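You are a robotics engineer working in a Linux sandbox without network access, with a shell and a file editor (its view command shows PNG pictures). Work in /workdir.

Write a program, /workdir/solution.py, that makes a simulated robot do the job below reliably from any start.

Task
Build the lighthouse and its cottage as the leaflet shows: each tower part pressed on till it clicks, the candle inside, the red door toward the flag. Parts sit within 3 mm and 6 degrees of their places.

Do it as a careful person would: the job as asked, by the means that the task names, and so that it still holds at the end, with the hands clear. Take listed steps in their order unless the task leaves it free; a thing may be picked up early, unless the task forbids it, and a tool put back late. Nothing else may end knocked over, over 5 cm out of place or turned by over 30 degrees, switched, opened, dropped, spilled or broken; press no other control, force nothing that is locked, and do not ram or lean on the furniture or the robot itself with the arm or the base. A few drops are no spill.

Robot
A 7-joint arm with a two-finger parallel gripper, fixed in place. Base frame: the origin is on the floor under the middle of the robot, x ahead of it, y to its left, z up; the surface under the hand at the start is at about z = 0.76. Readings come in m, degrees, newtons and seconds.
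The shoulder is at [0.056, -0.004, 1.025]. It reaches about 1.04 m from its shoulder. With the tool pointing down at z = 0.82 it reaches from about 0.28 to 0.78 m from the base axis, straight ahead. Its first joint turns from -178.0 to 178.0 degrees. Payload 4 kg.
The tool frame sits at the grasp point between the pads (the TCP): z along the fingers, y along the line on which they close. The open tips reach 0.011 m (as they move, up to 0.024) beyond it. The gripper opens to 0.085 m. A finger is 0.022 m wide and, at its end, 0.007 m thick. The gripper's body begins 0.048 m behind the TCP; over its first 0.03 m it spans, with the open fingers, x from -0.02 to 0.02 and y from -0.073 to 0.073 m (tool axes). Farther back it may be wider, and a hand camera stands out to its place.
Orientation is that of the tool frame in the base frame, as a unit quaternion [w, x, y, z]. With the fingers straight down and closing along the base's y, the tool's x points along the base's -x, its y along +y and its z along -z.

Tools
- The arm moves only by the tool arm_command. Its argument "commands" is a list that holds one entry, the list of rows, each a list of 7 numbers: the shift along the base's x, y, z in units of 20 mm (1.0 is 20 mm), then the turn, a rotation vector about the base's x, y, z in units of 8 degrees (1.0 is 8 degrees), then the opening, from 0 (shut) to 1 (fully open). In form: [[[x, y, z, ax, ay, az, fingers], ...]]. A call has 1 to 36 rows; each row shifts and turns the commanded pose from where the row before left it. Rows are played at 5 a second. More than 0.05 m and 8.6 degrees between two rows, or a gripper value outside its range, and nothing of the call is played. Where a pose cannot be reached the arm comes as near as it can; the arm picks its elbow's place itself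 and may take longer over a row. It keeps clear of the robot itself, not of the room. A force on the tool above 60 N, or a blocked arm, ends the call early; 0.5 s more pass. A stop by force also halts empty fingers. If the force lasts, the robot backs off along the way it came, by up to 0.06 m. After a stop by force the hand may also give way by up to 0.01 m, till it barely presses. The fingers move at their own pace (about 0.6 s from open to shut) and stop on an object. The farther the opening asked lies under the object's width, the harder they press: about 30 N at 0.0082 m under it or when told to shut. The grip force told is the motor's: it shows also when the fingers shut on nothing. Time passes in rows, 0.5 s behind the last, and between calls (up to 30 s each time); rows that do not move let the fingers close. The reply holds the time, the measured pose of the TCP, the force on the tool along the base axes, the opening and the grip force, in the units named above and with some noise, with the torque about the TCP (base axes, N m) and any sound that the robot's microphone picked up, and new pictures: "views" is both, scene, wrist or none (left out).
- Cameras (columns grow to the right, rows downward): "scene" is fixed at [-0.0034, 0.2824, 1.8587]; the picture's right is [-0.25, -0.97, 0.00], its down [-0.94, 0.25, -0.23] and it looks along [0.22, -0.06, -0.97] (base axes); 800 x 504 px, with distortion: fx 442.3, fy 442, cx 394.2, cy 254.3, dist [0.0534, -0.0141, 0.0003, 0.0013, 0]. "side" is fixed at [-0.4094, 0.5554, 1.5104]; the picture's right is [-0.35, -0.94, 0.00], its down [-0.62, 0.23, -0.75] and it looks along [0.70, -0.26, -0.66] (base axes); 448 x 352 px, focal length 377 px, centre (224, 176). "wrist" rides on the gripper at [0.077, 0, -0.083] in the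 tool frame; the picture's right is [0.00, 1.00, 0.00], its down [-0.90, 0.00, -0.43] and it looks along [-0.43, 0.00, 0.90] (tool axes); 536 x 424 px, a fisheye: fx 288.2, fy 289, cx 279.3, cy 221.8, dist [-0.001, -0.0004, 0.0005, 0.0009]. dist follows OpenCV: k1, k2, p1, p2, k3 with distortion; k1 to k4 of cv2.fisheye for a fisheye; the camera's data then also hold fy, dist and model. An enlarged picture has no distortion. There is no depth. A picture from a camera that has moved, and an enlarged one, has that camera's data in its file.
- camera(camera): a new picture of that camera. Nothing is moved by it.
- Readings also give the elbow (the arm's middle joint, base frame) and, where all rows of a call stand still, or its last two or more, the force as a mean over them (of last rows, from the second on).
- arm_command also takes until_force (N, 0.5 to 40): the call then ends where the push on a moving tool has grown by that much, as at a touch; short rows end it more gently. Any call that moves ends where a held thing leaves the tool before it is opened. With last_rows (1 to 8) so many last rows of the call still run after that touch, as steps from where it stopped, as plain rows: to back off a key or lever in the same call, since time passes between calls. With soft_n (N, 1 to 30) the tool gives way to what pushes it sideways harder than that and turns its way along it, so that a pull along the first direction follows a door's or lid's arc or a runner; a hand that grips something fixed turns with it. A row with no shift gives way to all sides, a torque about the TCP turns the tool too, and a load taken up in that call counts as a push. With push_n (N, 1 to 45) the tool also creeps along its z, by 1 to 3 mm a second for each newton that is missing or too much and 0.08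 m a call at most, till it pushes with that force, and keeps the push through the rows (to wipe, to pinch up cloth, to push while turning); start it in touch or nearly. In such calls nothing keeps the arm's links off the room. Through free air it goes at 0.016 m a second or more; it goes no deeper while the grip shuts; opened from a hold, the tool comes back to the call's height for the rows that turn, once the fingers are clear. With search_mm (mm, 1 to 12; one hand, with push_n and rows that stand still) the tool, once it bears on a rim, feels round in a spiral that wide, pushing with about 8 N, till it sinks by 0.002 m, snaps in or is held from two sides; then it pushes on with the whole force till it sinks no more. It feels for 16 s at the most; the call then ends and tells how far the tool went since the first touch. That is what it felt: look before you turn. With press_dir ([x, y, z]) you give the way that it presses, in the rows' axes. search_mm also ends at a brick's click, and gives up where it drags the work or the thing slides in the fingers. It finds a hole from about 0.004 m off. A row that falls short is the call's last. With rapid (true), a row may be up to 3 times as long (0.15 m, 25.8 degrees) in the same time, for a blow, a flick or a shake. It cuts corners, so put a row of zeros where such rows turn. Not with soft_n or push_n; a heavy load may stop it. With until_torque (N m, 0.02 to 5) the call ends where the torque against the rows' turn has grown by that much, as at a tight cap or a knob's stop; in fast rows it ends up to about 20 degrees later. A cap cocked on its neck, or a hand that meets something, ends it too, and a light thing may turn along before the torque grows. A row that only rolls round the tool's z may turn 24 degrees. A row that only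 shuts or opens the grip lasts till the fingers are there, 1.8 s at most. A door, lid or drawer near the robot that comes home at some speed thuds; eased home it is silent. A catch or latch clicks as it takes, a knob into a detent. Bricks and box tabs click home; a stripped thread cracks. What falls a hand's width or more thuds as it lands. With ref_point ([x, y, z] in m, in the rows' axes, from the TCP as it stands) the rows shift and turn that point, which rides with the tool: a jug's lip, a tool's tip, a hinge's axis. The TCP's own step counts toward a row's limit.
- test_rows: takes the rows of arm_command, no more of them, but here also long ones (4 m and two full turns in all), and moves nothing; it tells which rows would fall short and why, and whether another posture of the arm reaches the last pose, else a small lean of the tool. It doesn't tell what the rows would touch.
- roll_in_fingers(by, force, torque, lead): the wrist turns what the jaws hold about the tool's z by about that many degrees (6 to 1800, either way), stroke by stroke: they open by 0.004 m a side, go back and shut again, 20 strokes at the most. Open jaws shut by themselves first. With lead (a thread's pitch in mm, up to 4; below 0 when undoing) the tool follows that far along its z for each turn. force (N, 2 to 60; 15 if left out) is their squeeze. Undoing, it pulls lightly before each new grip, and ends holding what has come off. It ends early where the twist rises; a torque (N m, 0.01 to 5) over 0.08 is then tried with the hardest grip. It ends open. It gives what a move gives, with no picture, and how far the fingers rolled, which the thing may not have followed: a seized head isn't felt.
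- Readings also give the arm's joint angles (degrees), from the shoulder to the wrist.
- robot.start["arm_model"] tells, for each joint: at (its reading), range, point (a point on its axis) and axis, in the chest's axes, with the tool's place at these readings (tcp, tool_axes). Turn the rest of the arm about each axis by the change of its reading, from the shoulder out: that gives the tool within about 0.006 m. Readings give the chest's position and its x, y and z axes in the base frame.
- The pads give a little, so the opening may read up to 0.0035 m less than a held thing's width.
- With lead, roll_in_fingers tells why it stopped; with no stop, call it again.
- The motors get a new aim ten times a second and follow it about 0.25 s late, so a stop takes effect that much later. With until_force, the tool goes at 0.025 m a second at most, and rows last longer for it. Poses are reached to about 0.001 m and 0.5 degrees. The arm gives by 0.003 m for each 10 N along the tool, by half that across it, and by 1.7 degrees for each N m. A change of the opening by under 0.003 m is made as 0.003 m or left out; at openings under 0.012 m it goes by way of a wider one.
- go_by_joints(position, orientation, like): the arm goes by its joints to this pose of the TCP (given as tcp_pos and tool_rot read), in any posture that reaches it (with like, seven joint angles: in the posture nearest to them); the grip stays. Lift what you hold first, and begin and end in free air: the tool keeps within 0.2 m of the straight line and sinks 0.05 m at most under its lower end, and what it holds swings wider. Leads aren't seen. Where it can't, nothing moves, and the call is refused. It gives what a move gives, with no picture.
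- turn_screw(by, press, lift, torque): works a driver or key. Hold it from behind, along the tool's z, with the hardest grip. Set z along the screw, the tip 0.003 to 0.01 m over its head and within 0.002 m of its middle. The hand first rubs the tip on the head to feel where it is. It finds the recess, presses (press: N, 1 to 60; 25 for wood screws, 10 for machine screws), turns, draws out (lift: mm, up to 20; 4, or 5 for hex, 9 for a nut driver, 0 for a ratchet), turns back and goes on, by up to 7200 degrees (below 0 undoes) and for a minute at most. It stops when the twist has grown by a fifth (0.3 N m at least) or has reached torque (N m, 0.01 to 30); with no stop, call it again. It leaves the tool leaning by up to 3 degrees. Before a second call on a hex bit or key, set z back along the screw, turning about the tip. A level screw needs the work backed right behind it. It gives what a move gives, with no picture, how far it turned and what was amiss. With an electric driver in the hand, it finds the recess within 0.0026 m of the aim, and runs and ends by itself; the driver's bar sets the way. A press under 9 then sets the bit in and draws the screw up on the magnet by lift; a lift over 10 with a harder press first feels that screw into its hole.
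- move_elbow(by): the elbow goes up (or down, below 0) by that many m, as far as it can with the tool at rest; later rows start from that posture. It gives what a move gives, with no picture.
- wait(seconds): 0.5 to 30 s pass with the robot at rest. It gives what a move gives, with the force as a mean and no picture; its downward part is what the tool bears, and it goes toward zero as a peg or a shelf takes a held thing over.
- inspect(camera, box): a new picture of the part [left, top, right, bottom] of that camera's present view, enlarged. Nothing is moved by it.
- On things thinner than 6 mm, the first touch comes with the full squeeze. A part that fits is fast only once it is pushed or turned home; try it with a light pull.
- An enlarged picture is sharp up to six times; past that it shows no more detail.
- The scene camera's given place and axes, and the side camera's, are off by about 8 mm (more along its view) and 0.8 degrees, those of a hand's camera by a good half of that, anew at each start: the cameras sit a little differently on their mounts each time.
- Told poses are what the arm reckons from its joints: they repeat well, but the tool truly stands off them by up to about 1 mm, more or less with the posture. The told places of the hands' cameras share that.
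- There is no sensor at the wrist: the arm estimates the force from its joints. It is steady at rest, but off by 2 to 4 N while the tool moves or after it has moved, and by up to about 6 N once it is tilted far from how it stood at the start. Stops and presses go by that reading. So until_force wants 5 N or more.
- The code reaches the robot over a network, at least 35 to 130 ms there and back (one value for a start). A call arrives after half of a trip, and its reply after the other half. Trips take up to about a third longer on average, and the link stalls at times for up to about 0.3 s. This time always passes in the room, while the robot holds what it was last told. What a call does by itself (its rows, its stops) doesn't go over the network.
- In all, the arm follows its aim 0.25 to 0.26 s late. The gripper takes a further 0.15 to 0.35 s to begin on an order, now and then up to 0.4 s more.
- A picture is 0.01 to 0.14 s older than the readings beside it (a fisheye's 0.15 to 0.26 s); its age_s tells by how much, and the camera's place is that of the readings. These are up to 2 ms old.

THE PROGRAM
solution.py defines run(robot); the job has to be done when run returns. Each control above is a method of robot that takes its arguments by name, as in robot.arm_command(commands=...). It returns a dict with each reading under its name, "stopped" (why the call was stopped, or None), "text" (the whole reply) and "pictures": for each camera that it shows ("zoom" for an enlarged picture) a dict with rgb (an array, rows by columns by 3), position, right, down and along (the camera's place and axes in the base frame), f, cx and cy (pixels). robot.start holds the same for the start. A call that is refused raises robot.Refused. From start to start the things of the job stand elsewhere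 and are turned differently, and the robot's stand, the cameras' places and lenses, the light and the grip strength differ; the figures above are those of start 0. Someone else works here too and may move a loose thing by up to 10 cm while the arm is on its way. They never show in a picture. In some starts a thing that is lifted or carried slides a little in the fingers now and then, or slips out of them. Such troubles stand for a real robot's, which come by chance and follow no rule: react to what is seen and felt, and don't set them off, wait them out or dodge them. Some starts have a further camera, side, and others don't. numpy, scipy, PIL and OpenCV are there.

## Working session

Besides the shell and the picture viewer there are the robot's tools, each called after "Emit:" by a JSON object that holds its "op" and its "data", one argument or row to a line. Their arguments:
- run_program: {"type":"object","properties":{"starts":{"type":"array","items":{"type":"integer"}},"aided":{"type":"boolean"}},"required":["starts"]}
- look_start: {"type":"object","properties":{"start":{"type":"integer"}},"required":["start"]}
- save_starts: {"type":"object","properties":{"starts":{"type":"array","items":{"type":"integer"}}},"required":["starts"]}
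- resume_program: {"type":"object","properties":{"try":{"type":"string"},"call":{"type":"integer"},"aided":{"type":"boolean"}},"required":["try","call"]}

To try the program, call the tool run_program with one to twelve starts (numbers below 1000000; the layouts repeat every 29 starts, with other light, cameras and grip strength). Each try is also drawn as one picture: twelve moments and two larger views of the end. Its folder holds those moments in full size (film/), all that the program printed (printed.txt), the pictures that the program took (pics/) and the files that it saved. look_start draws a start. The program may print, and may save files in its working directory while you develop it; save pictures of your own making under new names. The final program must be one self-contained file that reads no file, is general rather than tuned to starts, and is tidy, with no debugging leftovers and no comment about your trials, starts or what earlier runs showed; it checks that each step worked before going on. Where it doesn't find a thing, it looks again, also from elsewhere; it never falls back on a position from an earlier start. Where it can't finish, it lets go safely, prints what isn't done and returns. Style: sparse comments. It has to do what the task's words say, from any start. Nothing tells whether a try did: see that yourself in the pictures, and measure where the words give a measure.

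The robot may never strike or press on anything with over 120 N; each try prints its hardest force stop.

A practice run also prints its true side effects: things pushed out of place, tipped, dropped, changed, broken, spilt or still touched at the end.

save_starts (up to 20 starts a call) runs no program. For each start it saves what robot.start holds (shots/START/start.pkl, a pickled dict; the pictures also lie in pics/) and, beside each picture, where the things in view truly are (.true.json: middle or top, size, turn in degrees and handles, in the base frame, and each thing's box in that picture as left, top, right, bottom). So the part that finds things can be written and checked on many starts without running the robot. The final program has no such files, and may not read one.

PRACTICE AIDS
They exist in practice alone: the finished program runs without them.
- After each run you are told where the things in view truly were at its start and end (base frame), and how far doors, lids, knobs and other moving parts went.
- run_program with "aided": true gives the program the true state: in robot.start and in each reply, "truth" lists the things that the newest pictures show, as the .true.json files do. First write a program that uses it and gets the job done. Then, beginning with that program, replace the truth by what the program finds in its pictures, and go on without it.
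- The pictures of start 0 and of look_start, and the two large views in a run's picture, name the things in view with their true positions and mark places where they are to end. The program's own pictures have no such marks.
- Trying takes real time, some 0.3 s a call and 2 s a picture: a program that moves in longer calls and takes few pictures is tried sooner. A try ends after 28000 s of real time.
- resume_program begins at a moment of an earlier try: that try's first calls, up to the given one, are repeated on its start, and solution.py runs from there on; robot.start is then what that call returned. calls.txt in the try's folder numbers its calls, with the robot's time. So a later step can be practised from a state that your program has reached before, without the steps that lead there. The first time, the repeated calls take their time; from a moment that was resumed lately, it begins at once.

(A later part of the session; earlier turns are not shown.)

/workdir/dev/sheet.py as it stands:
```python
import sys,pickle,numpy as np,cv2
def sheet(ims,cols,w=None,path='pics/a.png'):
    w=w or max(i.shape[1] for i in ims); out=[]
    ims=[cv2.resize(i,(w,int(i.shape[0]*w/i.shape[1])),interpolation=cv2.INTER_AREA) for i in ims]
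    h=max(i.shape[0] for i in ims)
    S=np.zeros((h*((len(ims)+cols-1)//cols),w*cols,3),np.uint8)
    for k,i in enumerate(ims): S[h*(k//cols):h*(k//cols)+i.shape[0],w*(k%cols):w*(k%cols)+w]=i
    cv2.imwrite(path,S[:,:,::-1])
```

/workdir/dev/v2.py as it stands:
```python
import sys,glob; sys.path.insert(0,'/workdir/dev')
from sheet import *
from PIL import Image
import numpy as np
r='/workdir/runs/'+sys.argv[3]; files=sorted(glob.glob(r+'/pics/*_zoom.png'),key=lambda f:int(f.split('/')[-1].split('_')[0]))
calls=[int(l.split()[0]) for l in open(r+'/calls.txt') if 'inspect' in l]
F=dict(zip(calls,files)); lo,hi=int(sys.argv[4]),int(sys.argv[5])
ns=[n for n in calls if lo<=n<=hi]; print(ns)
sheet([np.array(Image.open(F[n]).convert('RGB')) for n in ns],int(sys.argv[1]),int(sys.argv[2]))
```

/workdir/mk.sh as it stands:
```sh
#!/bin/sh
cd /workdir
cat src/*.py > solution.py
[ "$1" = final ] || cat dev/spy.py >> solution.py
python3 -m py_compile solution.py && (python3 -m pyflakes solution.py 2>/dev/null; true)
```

View /workdir/pics/a.png

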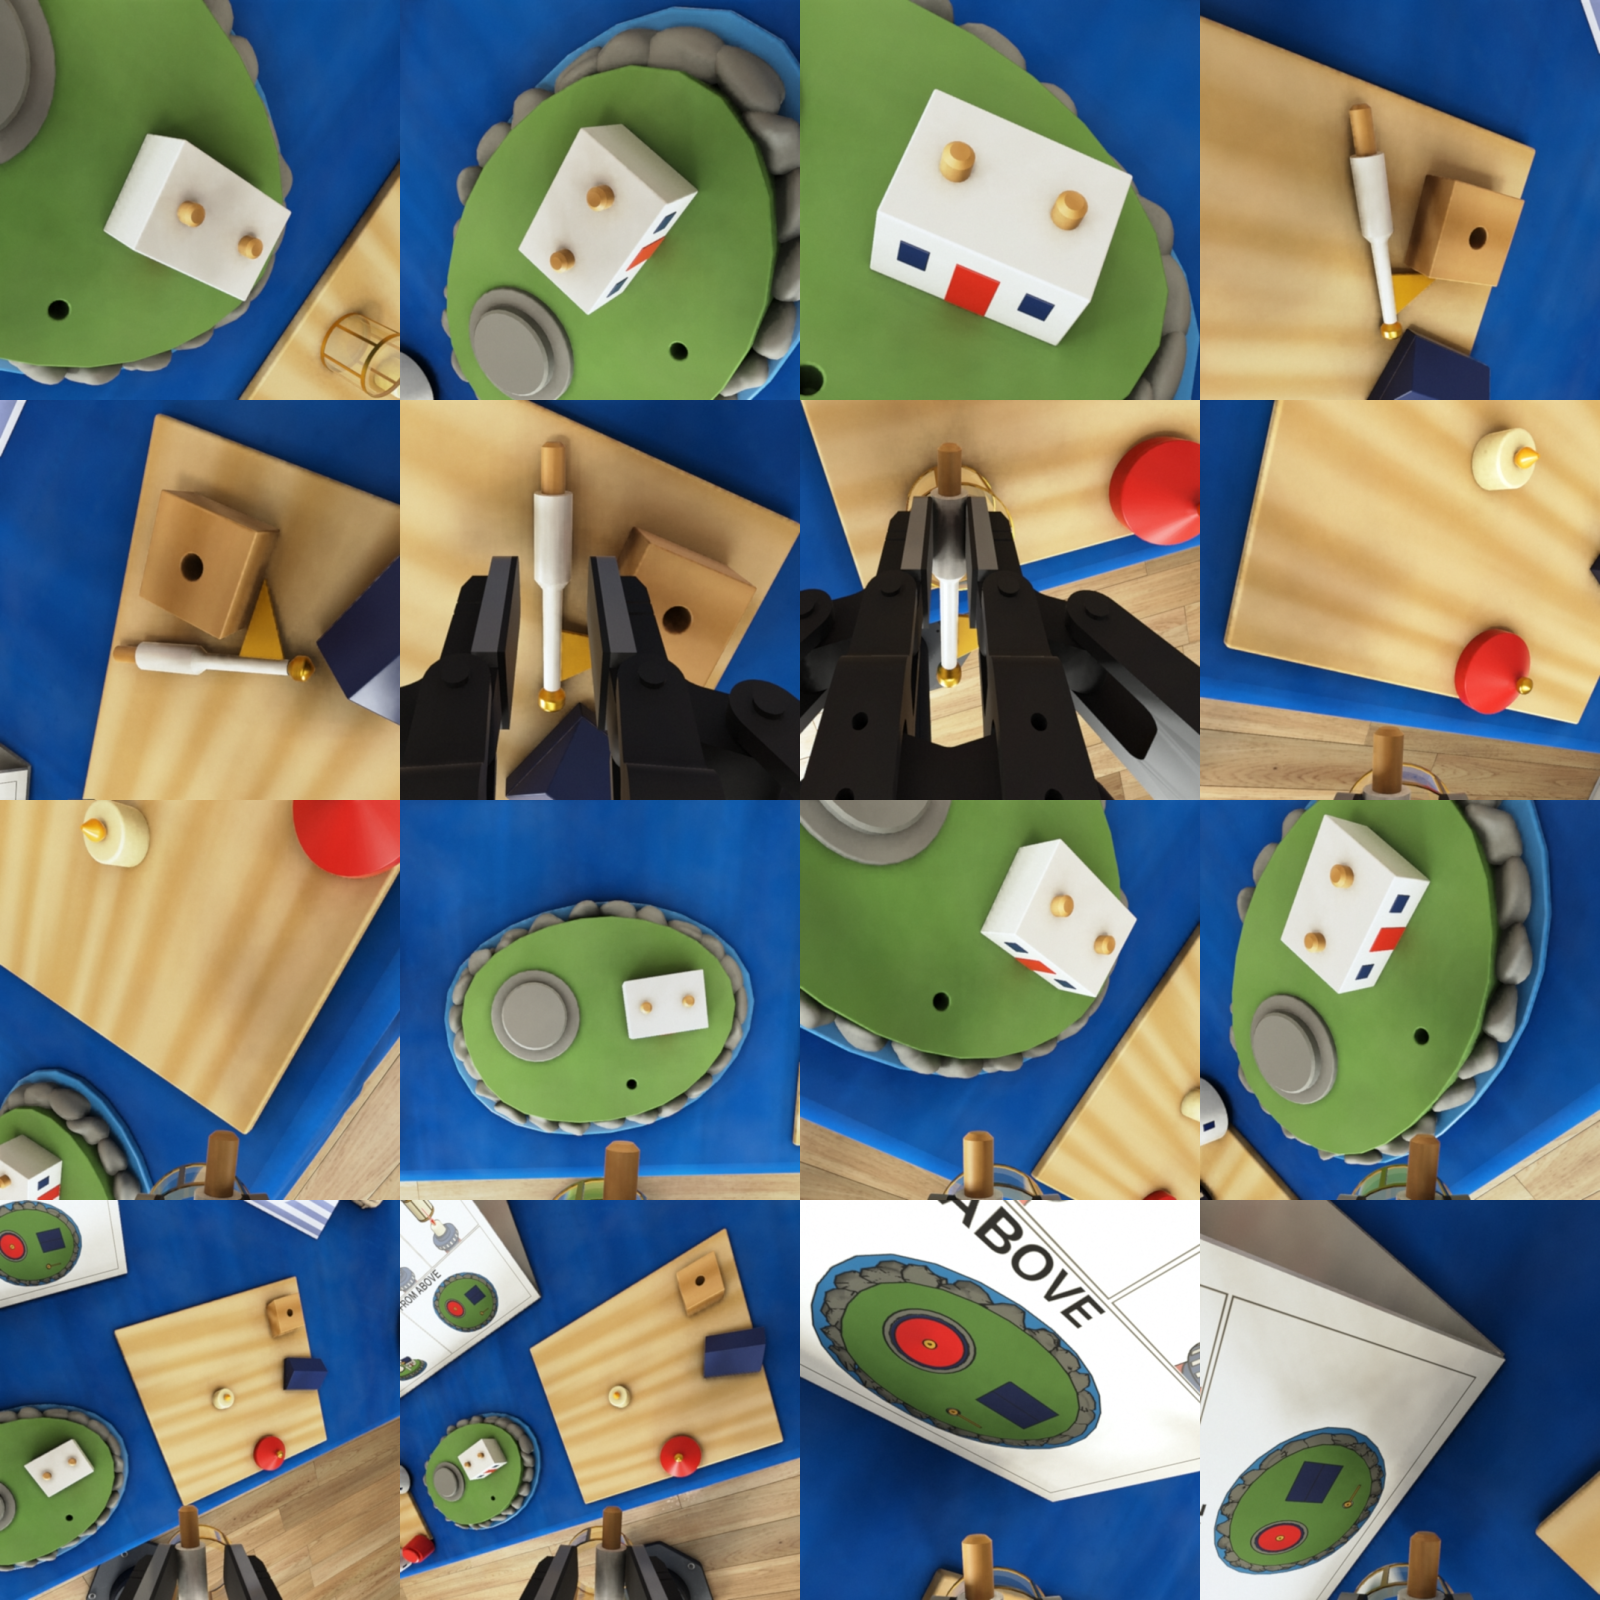

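```bash
cd /workdir && cp solution.py solution_v054.py && cat dev/spy.py && cat dev/rv.py && cat src/e_arm.py src/h_move.py
```

```text
import pickle, time, traceback, sys
np.set_printoptions(precision=1, suppress=True, linewidth=200)
_NAMES={'cottage':'white cottage','flag':'yellow flag pole','roof':'blue cottage roof','gallery':'blue gallery','candle':'battery candle','lantern':'clear lantern','dome':'red dome'}
_S=dict(home=Pose(),n=0,T={},clock=0,log=[],b=None,seen=set())
def _say(*a): print('%4d %4.0f'%(_S['n'],_S['clock']),*a,flush=True)
class _Robot:
    def __init__(s,r): s.r=r
    def __getattr__(s,k):
        f=getattr(s.r,k)
        if k in('start','Refused'): return f
        def g(**kw):
            _S['n']+=1
            try: r=f(**kw)
            except s.r.Refused as e: _say('REFUSED',k,e); raise
            _S['clock']=r.get('clock',_S['clock'])
            if k=='inspect':
                _S['seen']=set()
                if r.get('heard'): _say('HEARD in inspect',r['heard'])
                for t in r.get('truth',[]) or []: _S['T'][t['name']]=t; _S['seen'].add(t['name'])
                a=_S['b'].arm
                _S['log'].append(dict(n=_S['n'],told=(a.told.R,a.told.p),gap=a.gap,kw=kw,pic={k:v for k,v in r['pictures']['zoom'].items() if k!='rgb'},truth=r.get('truth'),who=[f.name for f in traceback.extract_stack()[-9:-1]]))
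            elif k=='test_rows':
                if 'every row' not in r['text']: _say('  test_rows:',r['text'][:300].replace('\n',' '))
            elif (r.get('stopped') and 'as was asked' not in r['stopped']) or r.get('heard'):
                _say('  ','stop:',str(r.get('stopped')).replace('stopped in ','').replace('the force on the tool changed by as much as was asked','asked')[:60].split(';')[0],'heard:',r.get('heard'),'F',r['contact_force'],'gap',r['finger_gap'])
            return r
        return g
def _err(part,pose):
    t=_S['T'].get(_NAMES.get(part.name,part.name))
    if not t or not pose: return 'no truth' if pose else 'NO POSE'
    c=pose(part.shape.middle); off=_S.get('off',np.zeros(3))
    return 'd%s tilt %.1f/%s yaw %.0f/%s%s'%((c-off-t['centre'])*1e3,angle(pose.R[:,2],Z),t['tilt'],heading(pose.R[:,0]),t['yaw'],'' if t['name'] in _S['seen'] else ' (old)')
def _wrap(cls,name,after=None,before=None):
    f=getattr(cls,name)
    def g(self,*a,**k):
        if before: before(self,*a)
        t=time.process_time()
        try: r=f(self,*a,**k)
        except Trouble as e:
            if name in('attempt','survey','travel'): _say('TROUBLE in',name,':',e)
            raise
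        if after: after(self,r,time.process_time()-t,*a)
        return r
    setattr(cls,name,g)
def _desc(m):
    if not m: return 'NONE'
    f=lambda s:'tilt %.0f roll %.0f op %.0f c%.2f'%(angle(s.tool.R[:,2],-Z),roll_of(s.tool),s.opening*1e3,s.cost)
    return 'w%.0f pitch %.0f tip %s | %s | %s | %.2f'%(m.width*1e3,angle(m.grasp.R[:,2],-Z),(m.grasp(Z*tip_reach(m.width))*1e3).round(),f(m.take),f(m.leave),m.cost)
def _isl(w):
    t=_S['T'].get('rocky island')
    return t and '%s %.1f'%((w.island.p-_S.get('off',0)-[*t['centre'][:2],.79])*1e3,wrap(heading(w.island.R[:,0])-t['yaw']))
def _gauged(s,r,t,*a):
    _say('gauge',r,_isl(s.world),'cast',s.arm.cast*100,'mount',np.degrees(rotvec(s.arm.mount.R)),(s.arm.mount(CAMERA.p)-CAMERA.p)*1e3)
    t=_S['T'].get('rocky island'); _S['mount']=(s.arm.mount.R,s.arm.mount.p); _S['cast']=s.arm.cast
    if t: _S['off']=s.world.island.p-[*t['centre'][:2],.79]
_wrap(Scout,'gauge',_gauged)
_wrap(Scout,'survey',lambda s,r,t:_say('survey %.0fs boards %d holder %s missing'%(t,len(s.world.boards),bool(s.world.holder)),[p.name for p in s.world.parts if not p.pose]))
_wrap(Scout,'confirm',lambda s,r,t,p:_say(' confirm',p.name,r,_err(p,p.pose),'%.2f'%appraise(p.shape,p.pose,p.views,s.world.things(p)) +(' seat %s'%(np.array(s.world.misfit(p))*[1e3,1e3,1,1]) if s.world.at_seat(p) else '') if r else ''))
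_wrap(Scout,'refit_island',lambda s,r,t,v,o:len(v)>1 and _say('  refit',r,_isl(s.world)))
_wrap(Scout,'scan',lambda s,r,t,c:_say(' scan',c*1e3,[p.name for p in s.world.parts if not p.pose]))
_wrap(Part,'lose',lambda s,r,t:traceback.extract_stack()[-3].name=='take' or _say(' LOST',s.name))
_wrap(Scout,'check_island',lambda s,r,t,v,held=():_say(' island',r,_isl(s.world),'%.2f'%appraise(s.world.assembly(),s.world.island,[v],held,False)))
_wrap(Planner,'to_seat',lambda s,r,t,*a:_say(' to_seat',_desc(r),'%.1fs'%t))
_wrap(Planner,'to_board',lambda s,r,t,*a:_say(' to_board',_desc(r),'%.1fs'%t))
_wrap(Builder,'attempt',None,lambda s,p,d:_say('==',p.name))
_wrap(Builder,'turn_flag',lambda s,r,t,p:_say(' turned flag'))
_wrap(Builder,'set_down',None,lambda s,t,st:_S.update(home=t@s.grasp))
_wrap(Builder,'restage',lambda s,r,t,p,m:_say(' RESTAGED',p.name))
_wrap(Mover,'travel')
_wrap(Builder,'back_off',None,lambda s,st:traceback.extract_stack()[-3].name=='reach_for' and _say('  MET at',(s.arm.pose.p-st.tool.p)*1e3,'F',s.arm.force))
_wrap(Builder,'reach_for',lambda s,r,t,p,m:_say(' reach',_err(p,p.pose),'tool err',(s.arm.pose.p-(p.pose@m.grasp).p)*1e3,'F',s.arm.force,'q',s.arm.joints.round()))
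_wrap(Builder,'take',lambda s,r,t,p,m:_say(' took gap %.1f'%(s.arm.gap*1e3)))
def _cg(s,r,t,v):
    d=_S['g0'].inv()@s.grasp; s_=s.part.shape
    _say(' grasp change',(d.inv()(_S['g0'].into(s_.middle))-_S['g0'].into(s_.middle))*1e3,np.degrees(rotvec(d.R.T)),'%.2f'%appraise(s_,s.held_pose(),[v]),_err(s.part,s.held_pose()))
_wrap(Builder,'check_grasp',_cg,lambda s,v:_S.update(g0=s.grasp))
_wrap(Builder,'line_up',lambda s,r,t,seat:_say(' lined up',(s.arm.pose.p-r.p)*1e3,'%.1f'%s.arm.pose.apart(r)[1],'F',s.arm.force))
_wrap(Builder,'slide_on',lambda s,r,t,h:_say(' slid',r,(s.arm.pose.p-h.p)*1e3,'F',s.arm.force),lambda s,h:_S.update(home=h))
_wrap(Builder,'press',lambda s,r,t,p:_say(' press',p.clicked,s.arm.snaps))
_wrap(Mover,'untwist',lambda s,r,t:_say(' UNTWIST',s.joints.round()))
_wrap(Arm,'creep',lambda s,r,t,w,l:traceback.extract_stack()[-3].name!='reach_for' and _say('   creep',(s.pose.p-_S['home'].p)*1e3,'%.1f'%s.pose.apart(_S['home'])[1],'F',s.force))
def _pr(s,r,t,p):
    if r: _S['home']=r.tool; _say(' pressing tilt %.0f roll %.0f c%.2f'%(angle(r.tool.R[:,2],-Z),roll_of(r.tool),r.cost))
_wrap(Planner,'pressing',_pr)
_wrap(Planner,'flanking',_pr,lambda s,p:_say(' MEND',p.name))
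_wrap(Arm,'push',lambda s,r,t,p,f:f>10 and _say('   push',f,_S['p0'],'->',(s.pose.p-_S['home'].p)*1e3,'%.1f'%s.pose.apart(_S['home'])[1],'F',s.force,'gap %.1f'%(s.gap*1e3)),lambda s,p,f:_S.update(p0=(s.pose.p-_S['home'].p)*1e3))
_wrap(Arm,'feel_for_hole',lambda s,r,t:_say('   FEEL',r,_S['n']-_S['n0'],_S['f0'],(s.pose.p-_S['home'].p)*1e3,'F',s.force),lambda s:_S.update(n0=_S['n'],f0=(s.pose.p-_S['home'].p)*1e3))
_wrap(Arm,'ease_off',lambda s,r,t:np.linalg.norm(s.force)>4 and _say('   eased',(s.pose.p-_S['home'].p)*1e3,'F',s.force))
_sas=sightings_at_seat
def sightings_at_seat(part,guess,views,world):
    r=_sas(part,guess,views,world)
    if len(views)==1:
        sc,p=max(r,key=lambda f:f[0]); _say('   in hand %.2f guess yaw %.0f'%(sc,heading(guess.R[:,0])),_err(part,p),'rel %.0f'%wrap(heading(p.R[:,0])-heading(views[0].tool.R[:,0])),'F',_S['b'].arm.force)
    return r
_wrap(Builder,'take',None,lambda s,p,m:p.name=='flag' and _say(' move',_desc(m)))
_init=Builder.__init__
def _binit(s,r): _S['b']=s; _init(s,r)
Builder.__init__=_binit
_run=run
def run(robot):
    for t in robot.start.get('truth',[]) or []: _S['T'][t['name']]=t
    try: _run(_Robot(robot))
    except Exception: print(traceback.format_exc())
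    _say('END cpu %.0f'%time.process_time(),[p.name for p in _S['b'].world.parts if not p.placed])
    T=_S['T']; i=T.get('rocky island')
    if i:
        I=Pose(turn(Z,i['yaw']),[*i['centre'][:2],.79]); out=[]
        for p in _S['b'].world.parts:
            t=T.get(_NAMES.get(p.name,p.name)); d=(I.into(t['centre'])-p.seat(p.shape.middle))*1e3; y=wrap(t['yaw']-i['yaw'],p.period) if p.period else 0
            out.append('%s %.0f/%.0f/%d/%.0f'%(''.join(w[0] for w in p.name.split()) if ' ' in p.name else p.name[:3],np.hypot(*d[:2]),d[2],t['tilt'],y))
        _say('FINAL',' '.join(out))
    pickle.dump(dict(log=_S['log'],mount=_S.get('mount'),cast=_S.get('cast')),open('log.pkl','wb'))
    print('\n'*3000)
# offline views of a spy run
import sys,glob,json,pickle,time
import numpy as np
from PIL import Image
exec(''.join(open(f).read() for f in sorted(glob.glob('/workdir/src/*.py'))))
np.set_printoptions(precision=1,suppress=True,linewidth=200)
NAMES={'cottage':'white cottage','flag':'yellow flag pole','roof':'blue cottage roof','gallery':'blue gallery','candle':'battery candle','lantern':'clear lantern','dome':'red dome'}
class Run:
    def __init__(s,run):
        r='/workdir/runs/'+run; P=pickle.load(open(r+'/log.pkl','rb')); s.mount=Pose(*P['mount']); s.cast=P.get('cast',0.)
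        files=sorted(glob.glob(r+'/pics/*_zoom.png'),key=lambda f:int(f.split('/')[-1].split('_')[0]))
        s.L={o['n']:dict(o,file=f) for o,f in zip(P['log'],files)}
    def view(s,n):
        o=s.L[n]; p=dict(o['pic'],rgb=np.array(Image.open(o['file']).convert('RGB'))); v=View(p,s.cast if o['kw']['camera']=='wrist' else 0.)
        if o['kw']['camera']=='wrist':
            t=Pose(*o['told']); v.tool,v.gap=Pose(t.R,v.told.p-t.R@CAMERA.p),o['gap']; v.correct(s.mount)
        return v
    def truth(s,n):
        T={}
        for k in sorted(s.L):
            if k<=n: T.update({t['name']:t for t in s.L[k]['truth'] or []})
        return T
    def world(s,n,placed=()):
        w=World(); T=s.truth(n); i=T['rocky island']
        for p in w.parts: p.placed=p.name in placed
        w.move_island(Pose(turn(Z,i['yaw']),[*i['centre'][:2],.79]))
        w.boards=[Pose(turn(Z,T[k]['yaw']),[*T[k]['centre'][:2],.769]) for k in T if k.endswith('board')]
        w.map_table([s.view(k) for k in s.L if k<=n and any(f in s.L[k]['who'] for f in('survey','scan')) and 'gauge' not in s.L[k]['who']][1:])
        return w


# ---------------------------------------------------------------- the arm

SPAN = 0.732
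JOINT_STIFFNESS = np.array([1150, 1150, 1150, 1150, 575, 575, 575])  # N m / rad


class Trouble(Exception):
    """A step did not go as planned."""


class Kinematics:
    def __init__(self, start):
        model = start["arm_model"]
        chest = Pose(np.array(start["chest axes"]).T, start["chest position"])
        self.zero, self.limits = np.radians(model["at"]), np.radians(model["range"])
        self.points, self.axes = chest(model["point"]), unit(np.array(model["axis"]) @ chest.R.T)
        self.tool = told_pose(start)

    def forward(self, q):
        R, p = np.eye(3), np.zeros(3)
        points, axes = np.zeros((7, 3)), np.zeros((7, 3))
        for i in range(7):
            points[i], axes[i] = R @ self.points[i] + p, R @ self.axes[i]
            R = R @ spin(self.axes[i] * (q[i] - self.zero[i]))
            p = points[i] - R @ self.points[i]
        tool = Pose(R, p) @ self.tool
        return tool, np.vstack([np.cross(axes, tool.p - points).T, 0.2 * axes.T])

    def descend(self, pose, q):
        low, high = self.limits.T + np.radians([[5, 5, 5, 8, 5, 4, 8], [-5, -5, -5, -5, -5, -4, -8]])
        for i in range(40):
            tool, J = self.forward(q)
            error = np.r_[pose.p - tool.p, 0.2 * cv2.Rodrigues(pose.R @ tool.R.T)[0][:, 0]]
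            if np.linalg.norm(error) < 0.7 * MM:
                return q
            inverse = J.T @ np.linalg.inv(J @ J.T + 2e-4 * np.eye(6))
            upright = -0.3 * q * [0, 0, 1, 0, 0, 0, 0] * (i < 6)
            step = inverse @ error + upright - inverse @ (J @ upright)
            q = np.clip(q + step / max(1, np.abs(step).max() / 0.6), low, high)
        return None

    def wrist(self, tcp, direction):
        """Where the wrist is, seen from the shoulder."""
        return tcp - direction * np.linalg.norm(self.tool.p - self.points[5]) - self.points[1]

    def pulled_in(self, pose):
        wrist = self.wrist(pose.p, pose.R[:, 2])
        over = np.hypot(*wrist[:2]) - np.sqrt(max(SPAN ** 2 - wrist[2] ** 2, 0.01))
        return pose.shifted(-max(over, 0) * unit(level(wrist)))

    def solve(self, pose):
        """Joint angles (degrees) with the elbow up that reach a pose, or None."""
        wrist = self.wrist(pose.p, pose.R[:, 2])
        if not 0.25 < np.linalg.norm(wrist) < SPAN:
            return None
        found = []
        for roll, bend in ((0, 60), (0, -50), (90, 50), (-90, 50)):
            q = np.radians([heading(wrist), 45, 0, 75, roll, bend, 0])
            for last in (0, 120, -120):
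                trial = np.r_[q[:6], np.radians(last)]
                if self.forward(trial)[0].R[:, 0] @ pose.R[:, 0] > self.forward(q)[0].R[:, 0] @ pose.R[:, 0]:
                    q = trial
            q = self.descend(pose, q)
            if q is not None:
                found.append(np.degrees(q))
                if abs(found[-1][4]) < 60:
                    break
        return min(found, key=strain, default=None)


def strain(q):
    """How awkward a posture is: 0 is easy, 1 is near a joint's end."""
    over = [17 - q[1], abs(q[2]) - 30, 35 - q[3], q[3] - 125, abs(q[4]) - 70, abs(q[5]) - 100, abs(q[6]) - 110]
    return float(np.sum((np.maximum(over, 0) / [12, 60, 25, 15, 90, 15, 55]) ** 2))


def told_pose(reply):
    w, x, y, z = reply["tool_rot"]
    return Pose(Rotation.from_quat([x, y, z, w]).as_matrix(), reply["tcp_pos"])


class Arm:
    """Moves the tool. Poses are those that the hand camera implies; drift is their offset from the told ones."""

    def __init__(self, robot):
        self.robot, self.model, self.lens = robot, Kinematics(robot.start), robot.start["pictures"]["wrist"]
        self.frame = np.array(self.lens["rgb"].shape[1::-1])
        self.mount, self.cast, self.drift, self.snaps = Pose(), np.zeros(2), np.zeros(3), 0
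        self.note(robot.start)
        self.aim, self.opening = self.told, min(self.gap, OPEN)

    def note(self, reply):
        self.told, self.gap = told_pose(reply), reply["finger_gap"]
        self.force, self.joints = np.array(reply["contact_force"]), np.array(reply["joint angles"])
        self.stopped = reply["stopped"]
        heard = str(reply.get("heard"))
        self.snaps += heard.count("snap") + heard.count("click") - heard.count("pop")

    @property
    def pose(self):
        return self.told.shifted(-self.drift)

    def rows(self, poses, pace, turn_pace):
        rows, last = [], self.aim
        for pose in poses:
            pose = pose.shifted(self.drift)
            shift, twist = pose.p - last.p, np.degrees(rotvec(pose.R @ last.R.T))
            n = int(max(np.linalg.norm(shift) / pace, np.linalg.norm(twist) / turn_pace)) + 1
            rows += [[*map(float, shift / n / 0.02), *map(float, twist / n / 8), float(self.opening / OPEN)]] * n
            last = pose
        return rows

    def can_follow(self, poses):
        return "every row" in self.robot.test_rows(commands=[self.rows(poses, 1, 170)])["text"]

    def follow(self, poses, pace=0.02, pressing=False, **options):
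        """Goes through the poses on straight lines; tells whether nothing stopped it."""
        rows = self.rows(poses, pace, 7.5)
        rows.append([0] * 6 + rows[0][6:])
        for i in range(0, len(rows), 36):
            self.note(self.robot.arm_command(commands=[rows[i:i + 36]], **options))
            if self.stopped:
                self.aim = self.told
                return False
        self.aim = poses[-1].shifted(self.drift)
        distance, degrees = self.aim.apart(self.told)
        if not pressing and (distance > 2.5 * MM or degrees > 1.2) and np.linalg.norm(self.force) < 7:
            self.aim = self.told
        return True

    def settle(self, pose, within=0.35 * MM):
        """Works off what the joints leave of a move, asking a little less each time."""
        for count in range(7):
            error, twist = pose.p - self.pose.p, rotvec(pose.R @ self.pose.R.T)
            askew = np.linalg.norm(twist) > np.radians(0.5)
            if np.linalg.norm(error * [1, 1, 0.4]) < within + 0.05 * MM * count and not askew:
                break
            if not self.follow([Pose(spin(0.8 * askew * twist) @ self.aim.R, self.aim.p - self.drift + 0.8 * error)]):
                break

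    def creep(self, way, length):
        """Goes on in a direction till something is in the way, aiming so little ahead that the push stays light."""
        aim, start, gone = self.aim.shifted(-self.drift), self.pose.p, 0
        while True:
            before, ahead = gone, min(gone + 0.007, length)
            self.follow([aim.shifted(way * ahead)], 0.0012, True)
            gone = (self.pose.p - start) @ way
            if ahead == length or gone < before + 0.003:
                return

    def push(self, pose, force):
        """Pushes straight down at a pose, by aiming as far off as the arm gives under that force."""
        J = self.model.forward(np.radians(self.joints))[1]
        give = -force * J @ (J[2] / JOINT_STIFFNESS)
        give[:3] -= force * 0.15 * MM * (Z + pose.R[:, 2] * pose.R[2, 2])
        self.follow([Pose(spin(give[3:] / 0.2) @ pose.R, pose.p + give[:3])] * 3, 0.004, True)

    def ease_off(self):
        self.follow([self.pose], 0.008, True)

    def bear_down(self, snaps, most):
        """Pushes harder and harder till so many joints are fast; tells whether the fingers kept their footing."""
        start, gap, aside = self.pose, self.gap, np.zeros(3)
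        for force in range(20, most + 1, 5):
            self.push(Pose(start.R, level(start.p - aside) + Z * self.pose.p[2]), force)
            aside += 0.5 * (self.pose.p - start.p)
            steady = self.pose.p[2] > start.p[2] - 0.0045 and abs(self.gap - gap) < 0.004
            if self.snaps >= snaps or not steady:
                break
        self.ease_off()
        return steady

    def feel_for_hole(self):
        """Pushes lightly and pulls to each side in turn, ever farther; tells whether the tool sank."""
        start = self.pose
        for step in range(18):
            self.push(start.shifted(turn(Z, 100 * step) @ X * 0.8 * MM * np.sqrt(step)), 8)
            if self.pose.p[2] < start.p[2] - 0.0017:
                break
        self.ease_off()
        return self.pose.p[2] < start.p[2] - 0.0017

    def grip(self, opening):
        self.opening = float(np.clip(opening, 0, OPEN))
        self.note(self.robot.arm_command(commands=[[[0] * 6 + [self.opening / OPEN]] * 3]))

    def change_posture(self, pose):
        """Goes to a pose by the joints, in the plain posture, unless the robot refuses."""
        joints = self.model.solve(pose)
        x, y, z, w = Rotation.from_matrix(pose.R).as_quat().tolist()
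        with contextlib.suppress(self.robot.Refused):
            if joints is not None:
                self.note(self.robot.go_by_joints(position=pose.p.tolist(), orientation=[w, x, y, z],
                                                  like=joints.tolist()))
                self.aim = self.told

    def picture(self, corners):
        view = View(self.robot.inspect(camera="wrist", box=[int(c) for c in corners])["pictures"]["zoom"], self.cast)
        view.tool, view.gap = Pose(self.told.R, view.told.p - self.told.R @ CAMERA.p), self.gap
        view.correct(self.mount)
        self.drift = self.told.p - view.tool.p
        return view

    def look(self, point, half):
        """An enlarged picture from the hand camera that spans so far round a point."""
        v = (self.pose @ self.mount @ CAMERA).into(point)
        centre = unit(v[:2]) * np.radians(angle(v, Z)) * self.lens["f"] + [self.lens["cx"], self.lens["cy"]]
        reach = min(np.arctan(half / np.linalg.norm(v)) * self.lens["f"], 170)
        centre = np.clip(centre, 60, self.frame - 60)
        return self.picture(np.r_[np.maximum(centre - reach, 0), np.minimum(centre + reach, self.frame)])

    def look_wide(self):
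        return self.picture(np.tile(self.frame, 2) * [0.04, 0, 0.96, 0.71])


# ---------------------------------------------------------------- getting about

DOWN = np.diag([1.0, -1, -1])
HOVER = 0.025


def hand_turn(direction, roll, at):
    """The tool's axes for fingers along direction; at roll 0 the camera is on the side away from the robot."""
    return swing(-Z, direction) @ turn(Z, heading(at) + roll) @ DOWN


def roll_of(pose):
    return wrap(heading(swing(pose.R[:, 2], -Z) @ pose.R[:, 0]) - heading(pose.p))


class Mover(Arm):
    """Takes the hand, and what it holds, round the known things."""

    def __init__(self, robot, world):
        super().__init__(robot)
        self.world, self.load = world, np.zeros((0, 3))

    def route(self, goal, floor, whole_turn):
        start = self.pose
        roll, rolled = roll_of(start), roll_of(goal) + whole_turn - roll_of(start)
        first, last = start.R[:, 2], goal.R[:, 2]
        n = min(int(max(start.apart(goal)[0] / 0.035, abs(rolled) / 14, angle(first, last) / 7)) + 1, 33)
        poses = []
        for share in np.linspace(0, 1, n + 1):
            p = start.p + (goal.p - start.p) * share
            p[2] = max(p[2], floor)
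            poses.append(self.model.pulled_in(Pose(hand_turn(unit(first + (last - first) * share),
                                                             roll + rolled * share, p), p)))
        return poses

    def berth(self, poses):
        points = hand_cloud(round(max(self.gap, self.opening) / MM))[0]
        points = np.vstack([points[thinned(points, 0.012)], self.load])
        points = np.vstack([pose(points) for pose in poses])
        return self.world.room(points, self.world.bodies()).min()

    def untwist(self):
        """Rises clear of everything and takes up the arm's plain posture."""
        shoulder = level(self.model.points[1])
        at = shoulder + 0.46 * unit(level(self.pose.p) - shoulder) + Z * (self.world.table + 0.4)
        self.follow([self.model.pulled_in(Pose(self.pose.R, level(self.pose.p) + Z * at[2]))], 0.03)
        if self.pose.p[2] > at[2] - 0.11:
            self.change_posture(Pose(hand_turn(-Z, 0, at), at))

    def find_way(self, goal):
        """The lowest clear way to a pose that the arm can follow, or None."""
        low = min(self.pose.p[2], goal.p[2])
        for whole_turn in (0, -360 * np.sign(roll_of(goal) - roll_of(self.pose))):
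            for floor in low + np.arange(0, 0.36, 0.02):
                poses = self.route(goal, floor, whole_turn)
                if self.berth(poses) >= 0.025:
                    break
            if self.can_follow(poses + [goal]):
                return poses + [goal]
        return None

    def travel(self, goal):
        if (self.joints[1] < 0 or abs(self.joints[2]) > 45 or abs(self.joints[4]) > 115) and not len(self.load):
            self.untwist()
        poses = self.find_way(goal)
        if not poses:
            self.untwist()
            poses = self.find_way(goal)
        if not poses:
            raise Trouble("the arm finds no way")
        if not self.follow(poses, 0.036):
            raise Trouble("the arm was stopped on its way")

    def vantage(self, point, distance, side, roll):
        """A pose from which the camera sees a point from about that side, or None."""
        for pull, farther, extra in itertools.product((0, 0.15, -0.2, 0.3, -0.4, 0.45, 0.6, 0.8), (1, 1.25),
                                                      (0, 35, -35)):
            back = unit(unit(side) - pull * unit(level(point)))
            R = hand_turn(-back, roll + extra, point) @ turn(Y, 12)
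            pose = Pose(R, point + back * distance * farther - R @ CAMERA.p)
            joints = self.model.solve(pose)
            if joints is not None and strain(joints) < 0.5 and self.berth([pose]) > 0.025:
                return pose
        return None
```

```bash
cd /workdir && ./mk.sh && python3 dev/v2.py 3 530 055_start5032 1 60
```

```text
[1, 4, 5, 8, 11, 14, 17, 20, 23, 26, 29, 32, 35, 38, 41, 59]
```

Emit:
{"op": "run_program", "data": {
  "starts": [5032],
  "aided": true
}}

```text
start 5032: the program ran to its end; ended at 906 s after 585 calls; force stops 0; side effects: none; picture: runs/056_start5032/film.png
truly, at the start (base frame, m): rocky island middle [0.463, 0.439, 0.78], turned -38.0 degrees; battery candle middle [0.667, 0.255, 0.785], turned 140.0 degrees; white cottage middle [0.719, 0.09, 0.787], turned -37.0 degrees; blue cottage roof middle [0.758, 0.15, 0.782], turned 117.0 degrees; yellow flag pole middle [0.785, 0.232, 0.773], turned -22.0 degrees; large white storey middle [0.366, 0.617, 0.788], turned -101.0 degrees; large red storey middle [0.131, 0.715, 0.788], turned 77.0 degrees; small white storey middle [0.191, 0.577, 0.786], turned -87.0 degrees; small red storey middle [0.257, 0.523, 0.786], turned -111.0 degrees; blue gallery middle [0.259, 0.662, 0.781], turned -79.0 degrees; clear lantern middle [0.624, 0.296, 0.788], turned -150.0 degrees; red dome middle [0.631, 0.149, 0.788], turned -8.0 degrees; cottage board middle [0.687, 0.232, 0.775], turned -46.0 degrees
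truly, at the end (base frame, m): rocky island middle [0.463, 0.439, 0.78], turned -38.0 degrees; battery candle middle [0.433, 0.479, 0.957], turned 177.0 degrees; white cottage middle [0.506, 0.414, 0.808], turned -38.0 degrees; blue cottage roof middle [0.506, 0.414, 0.833], turned 142.0 degrees; yellow flag pole middle [0.458, 0.379, 0.822], turned -39.0 degrees; large white storey middle [0.433, 0.478, 0.814], turned -128.0 degrees; large red storey middle [0.433, 0.478, 0.846], turned 55.0 degrees; small white storey middle [0.433, 0.478, 0.878], turned -127.0 degrees; small red storey middle [0.433, 0.478, 0.91], turned -118.0 degrees; blue gallery middle [0.433, 0.478, 0.935], turned -103.0 degrees; clear lantern middle [0.433, 0.478, 0.96], turned -128.0 degrees; red dome middle [0.433, 0.478, 0.99], turned 30.0 degrees; cottage board middle [0.687, 0.232, 0.775], turned -46.0 degrees; lighthouse leaflet middle [0.664, 0.636, 0.893], turned -45.0 degrees; tower board middle [0.259, 0.694, 0.764], turned -42.0 degrees
```

```bash
cd /workdir && grep -v '^$' runs/056_start5032/printed.txt | head -60 | cut -c1-220; python3 dev/sv.py 056_start5032 lantern
```

```text
   0    0 == cottage
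  17   24 gauge True [ 0.9 -2.5  0.5] -0.3 cast [-1.2  1.4] mount [ 0.1 -0.4 -0.1] [-1.1  0.1  1.8]
  32   42 survey 32s boards 2 holder True missing []
  38   79  confirm cottage True d[-1.6  1.2  0.2] tilt 0.3/0 yaw -37/-37.0 0.48
  38   79  to_seat w56 pitch 0 tip [0. 0. 8.] | tilt 0 roll 46 op 74 c0.00 | tilt 0 roll 13 op 74 c0.00 | 0.73 0.1s
  45   92  reach d[-1.3  1.   0.4] tilt 0.3/0 yaw -37/-37.0 tool err [ 0.2 -0.1  0.4] F [ 0.1 -0.3  0.2] q [ 7. 62. -1. 49.  1. 69. 45.]
  46   94  took gap 56.0
  50   99  island True [0.2 0.1 0.4] -0.3 0.74
  51   99  grasp change [ 0.1  0.1 -0.4] [0.6 0.8 0.1] 0.65 d[-0.5  0.8  0.1] tilt 0.9/1 yaw -38/-38.0
  54  103  grasp change [-0.1  0.1  0. ] [-0.1 -0.  -0.1] 0.64 d[-1.1  1.5  0. ] tilt 0.2/1 yaw -38/-38.0
  60  109  lined up [ 0.4 -0.1 13.7] 0.2 F [-0.5  1.4 -1.4]
  63  114    creep [-0.3  0.1 -0.1] 0.2 F [-0.9  0.   3.9]
  63  114  slid True [-0.3  0.1 -0.1] F [-0.9  0.   3.9]
  66  119 == cottage
  72  127   refit True [-0.1 -0.  -0. ] -0.3
  75  132  confirm cottage True d[-1.2  0.9  0.5] tilt 0.9/0 yaw -38/-38.0 0.57 seat [0.3 0.1 0.9 0.1]
  75  132 == flag
  77  139  UNTWIST [ 39.  21.   1.  60.  -1. 100.  -4.]
  83  148  confirm flag True d[-0.8  2.   0.1] tilt 90.2/90 yaw -22/-22.0 0.45
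  83  148  to_seat NONE 1.1s
  83  148  to_board w13 pitch 75 tip [ 1. -3. 27.] | tilt 16 roll 50 op 19 c1.20 | tilt 16 roll 8 op 31 c0.02 | 2.90 0.4s
  83  148  move w13 pitch 75 tip [ 1. -3. 27.] | tilt 16 roll 50 op 19 c1.20 | tilt 16 roll 8 op 31 c0.02 | 2.90
  90  162  reach d[-0.8  1.9  0.2] tilt 90.1/90 yaw -22/-22.0 tool err [-0.  -0.5  0.2] F [0.6 1.1 0.6] q [ 11.  70. -17.  36.   6.  63.  51.]
  91  164  took gap 12.4
  95  168  grasp change [-0.5 -0.1 -0.3] [0.1 1.  0.2] 0.56 d[-1.2  0.9  0.5] tilt 91.1/90 yaw -60/-60.0
 100  177    creep [1.3 0.9 0.6] 0.4 F [-1.9 -0.5  7.2]
 103  181  RESTAGED flag
 103  181 == flag
 109  188  confirm flag True d[-1.   1.4 -0.7] tilt 89.9/90 yaw -60/-60.0 0.57
 109  188  to_seat w13 pitch 60 tip [ 0. -1. 31.] | tilt 30 roll 8 op 31 c0.05 | tilt 60 roll 99 op 31 c0.00 | 3.82 0.4s
 109  188  move w13 pitch 60 tip [ 0. -1. 31.] | tilt 30 roll 8 op 31 c0.05 | tilt 60 roll 99 op 31 c0.00 | 3.82
 118  203  reach d[-1.1  1.3 -0.6] tilt 89.9/90 yaw -60/-60.0 tool err [-0.1 -0.2 -0.2] F [-0.9  1.5  0. ] q [ 24.  40.  -1. 115.  -7.  -5.  13.]
 119  205  took gap 12.8
 123  213  island True [-0.3  1.   0.2] -0.2 0.53
 124  213  grasp change [ 0.  -0.2  0.8] [0.7 1.1 0.4] 0.61 d[-0.4  1.6  0.1] tilt 0.9/0 yaw 36/39.0
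 127  216  grasp change [-0.2  0.3 -0.2] [0.5 0.1 0.2] 0.61 d[ 0.3  1.4 -0.1] tilt 0.1/1 yaw 37/40.0
 128  217  lined up [ 0.4  0.1 21. ] 0.2 F [-1.1  0.5  0.8]
 132  225    creep [ 0.2 -0.2 -0.2] 0.3 F [-2.1 -1.5  8.9]
 132  225  slid True [ 0.2 -0.2 -0.2] F [-2.1 -1.5  8.9]
 133  226    eased [ 0.2 -0.1 -0.2] F [-1.  -1.   4.1]
 135  229 == flag
 141  238   refit True [ 0.2  0.3 -0.1] -0.1
 141  238  confirm flag True d[-1.1  1.4  0.2] tilt 0.0/0 yaw 40/40.0 0.53 seat [ 0.4 -0.6  0.  77.6]
 141  238  move w10 pitch 0 tip [ 0.  0. 86.] | tilt 0 roll 4 op 27 c0.00 | tilt 0 roll -74 op 27 c0.00 | 2.96
 149  250  reach d[-1.   1.3  0.2] tilt 0.1/0 yaw 40/40.0 tool err [-0.3 -0.3 -0.9] F [ 0.6  0.1 -0.7] q [ 57.  41.  21.  79. -16.  63.  12.]
 150  252  took gap 9.6
 151  252    in hand 0.39 guess yaw 40 d[-0.6  1.6  2.1] tilt 0.3/0 yaw 40/40.0 rel -5 F [ 0.6  0.2 -0.7]
 153  256    in hand 0.40 guess yaw -38 d[-0.4  1.6  2. ] tilt 0.1/0 yaw -39/-39.0 rel -6 F [1.3 0.8 2.9]
 156  261  turned flag
 156  261 == flag
 162  270   refit True [ 0.3  0.2 -0.3] -0.2
 162  270  confirm flag True d[-1.1  1.5  0.5] tilt 0.1/0 yaw -39/-39.0 0.52 seat [ 0.6 -0.2  0.1  0.8]
 162  270 == cottage
 168  280   refit True [-0.3 -0.2 -0.5] -0.4
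 171  285  confirm cottage True d[-1.2  0.6  0.2] tilt 0.6/0 yaw -38/-38.0 0.59 seat [0.5 0.2 0.6 0.2]
 171  285 == roof
 173  292  UNTWIST [ 39.  21.   1.  60.  -0. 100.  -4.]
 179  301  confirm roof True d[-1.3  1.5  0. ] tilt 0.4/0 yaw 117/117.0 0.53
 179  301  to_seat w60 pitch 0 tip [0. 0. 3.] | tilt 0 roll 15 op 78 c0.16 | tilt 0 roll 12 op 78 c0.00 | 0.79 0.1s
 185  311  reach d[-1.2  1.4 -0.2] tilt 0.1/0 yaw 116/117.0 tool err [ 0.2 -0.2  0.4] F [ 0.4  1.3 -1.1] q [12. 73. -3. 25.  3. 82. 14.]
056_start5032 {'name': 'clear lantern', 'centre': [0.624, 0.296, 0.788], 'size': [0.042, 0.042, 0.038], 'yaw': -150.0, 'tilt': 0, 'foot_top_z': [0.769, 0.807]} open [ True] [203.6]
False 0.22 d603 cl-16 t21 | 0.22 d626 cl-24 t24 | 0.22 d661 cl-9 t19 | 0.21 d611 cl-21 t24 | 0.21 d615 cl-21 t22 |
False 0.42 d7 cl207 t7 | 0.38 d5 cl203 t6 | 0.38 d5 cl203 t6 | 0.38 d5 cl203 t6 | 0.37 d5 cl205 t0 |
True 0.20 d660 cl248 t92 | 0.20 d486 cl14 t91 | 0.17 d669 cl240 t92 | 0.17 d412 cl37 t90 | 0.17 d439 cl336 t99 |
True 0.42 d7 cl207 t7 | 0.38 d5 cl203 t6 | 0.25 d148 cl144 t100 | 0.24 d65 cl201 t92 | 0.23 d140 cl344 t97 |
```

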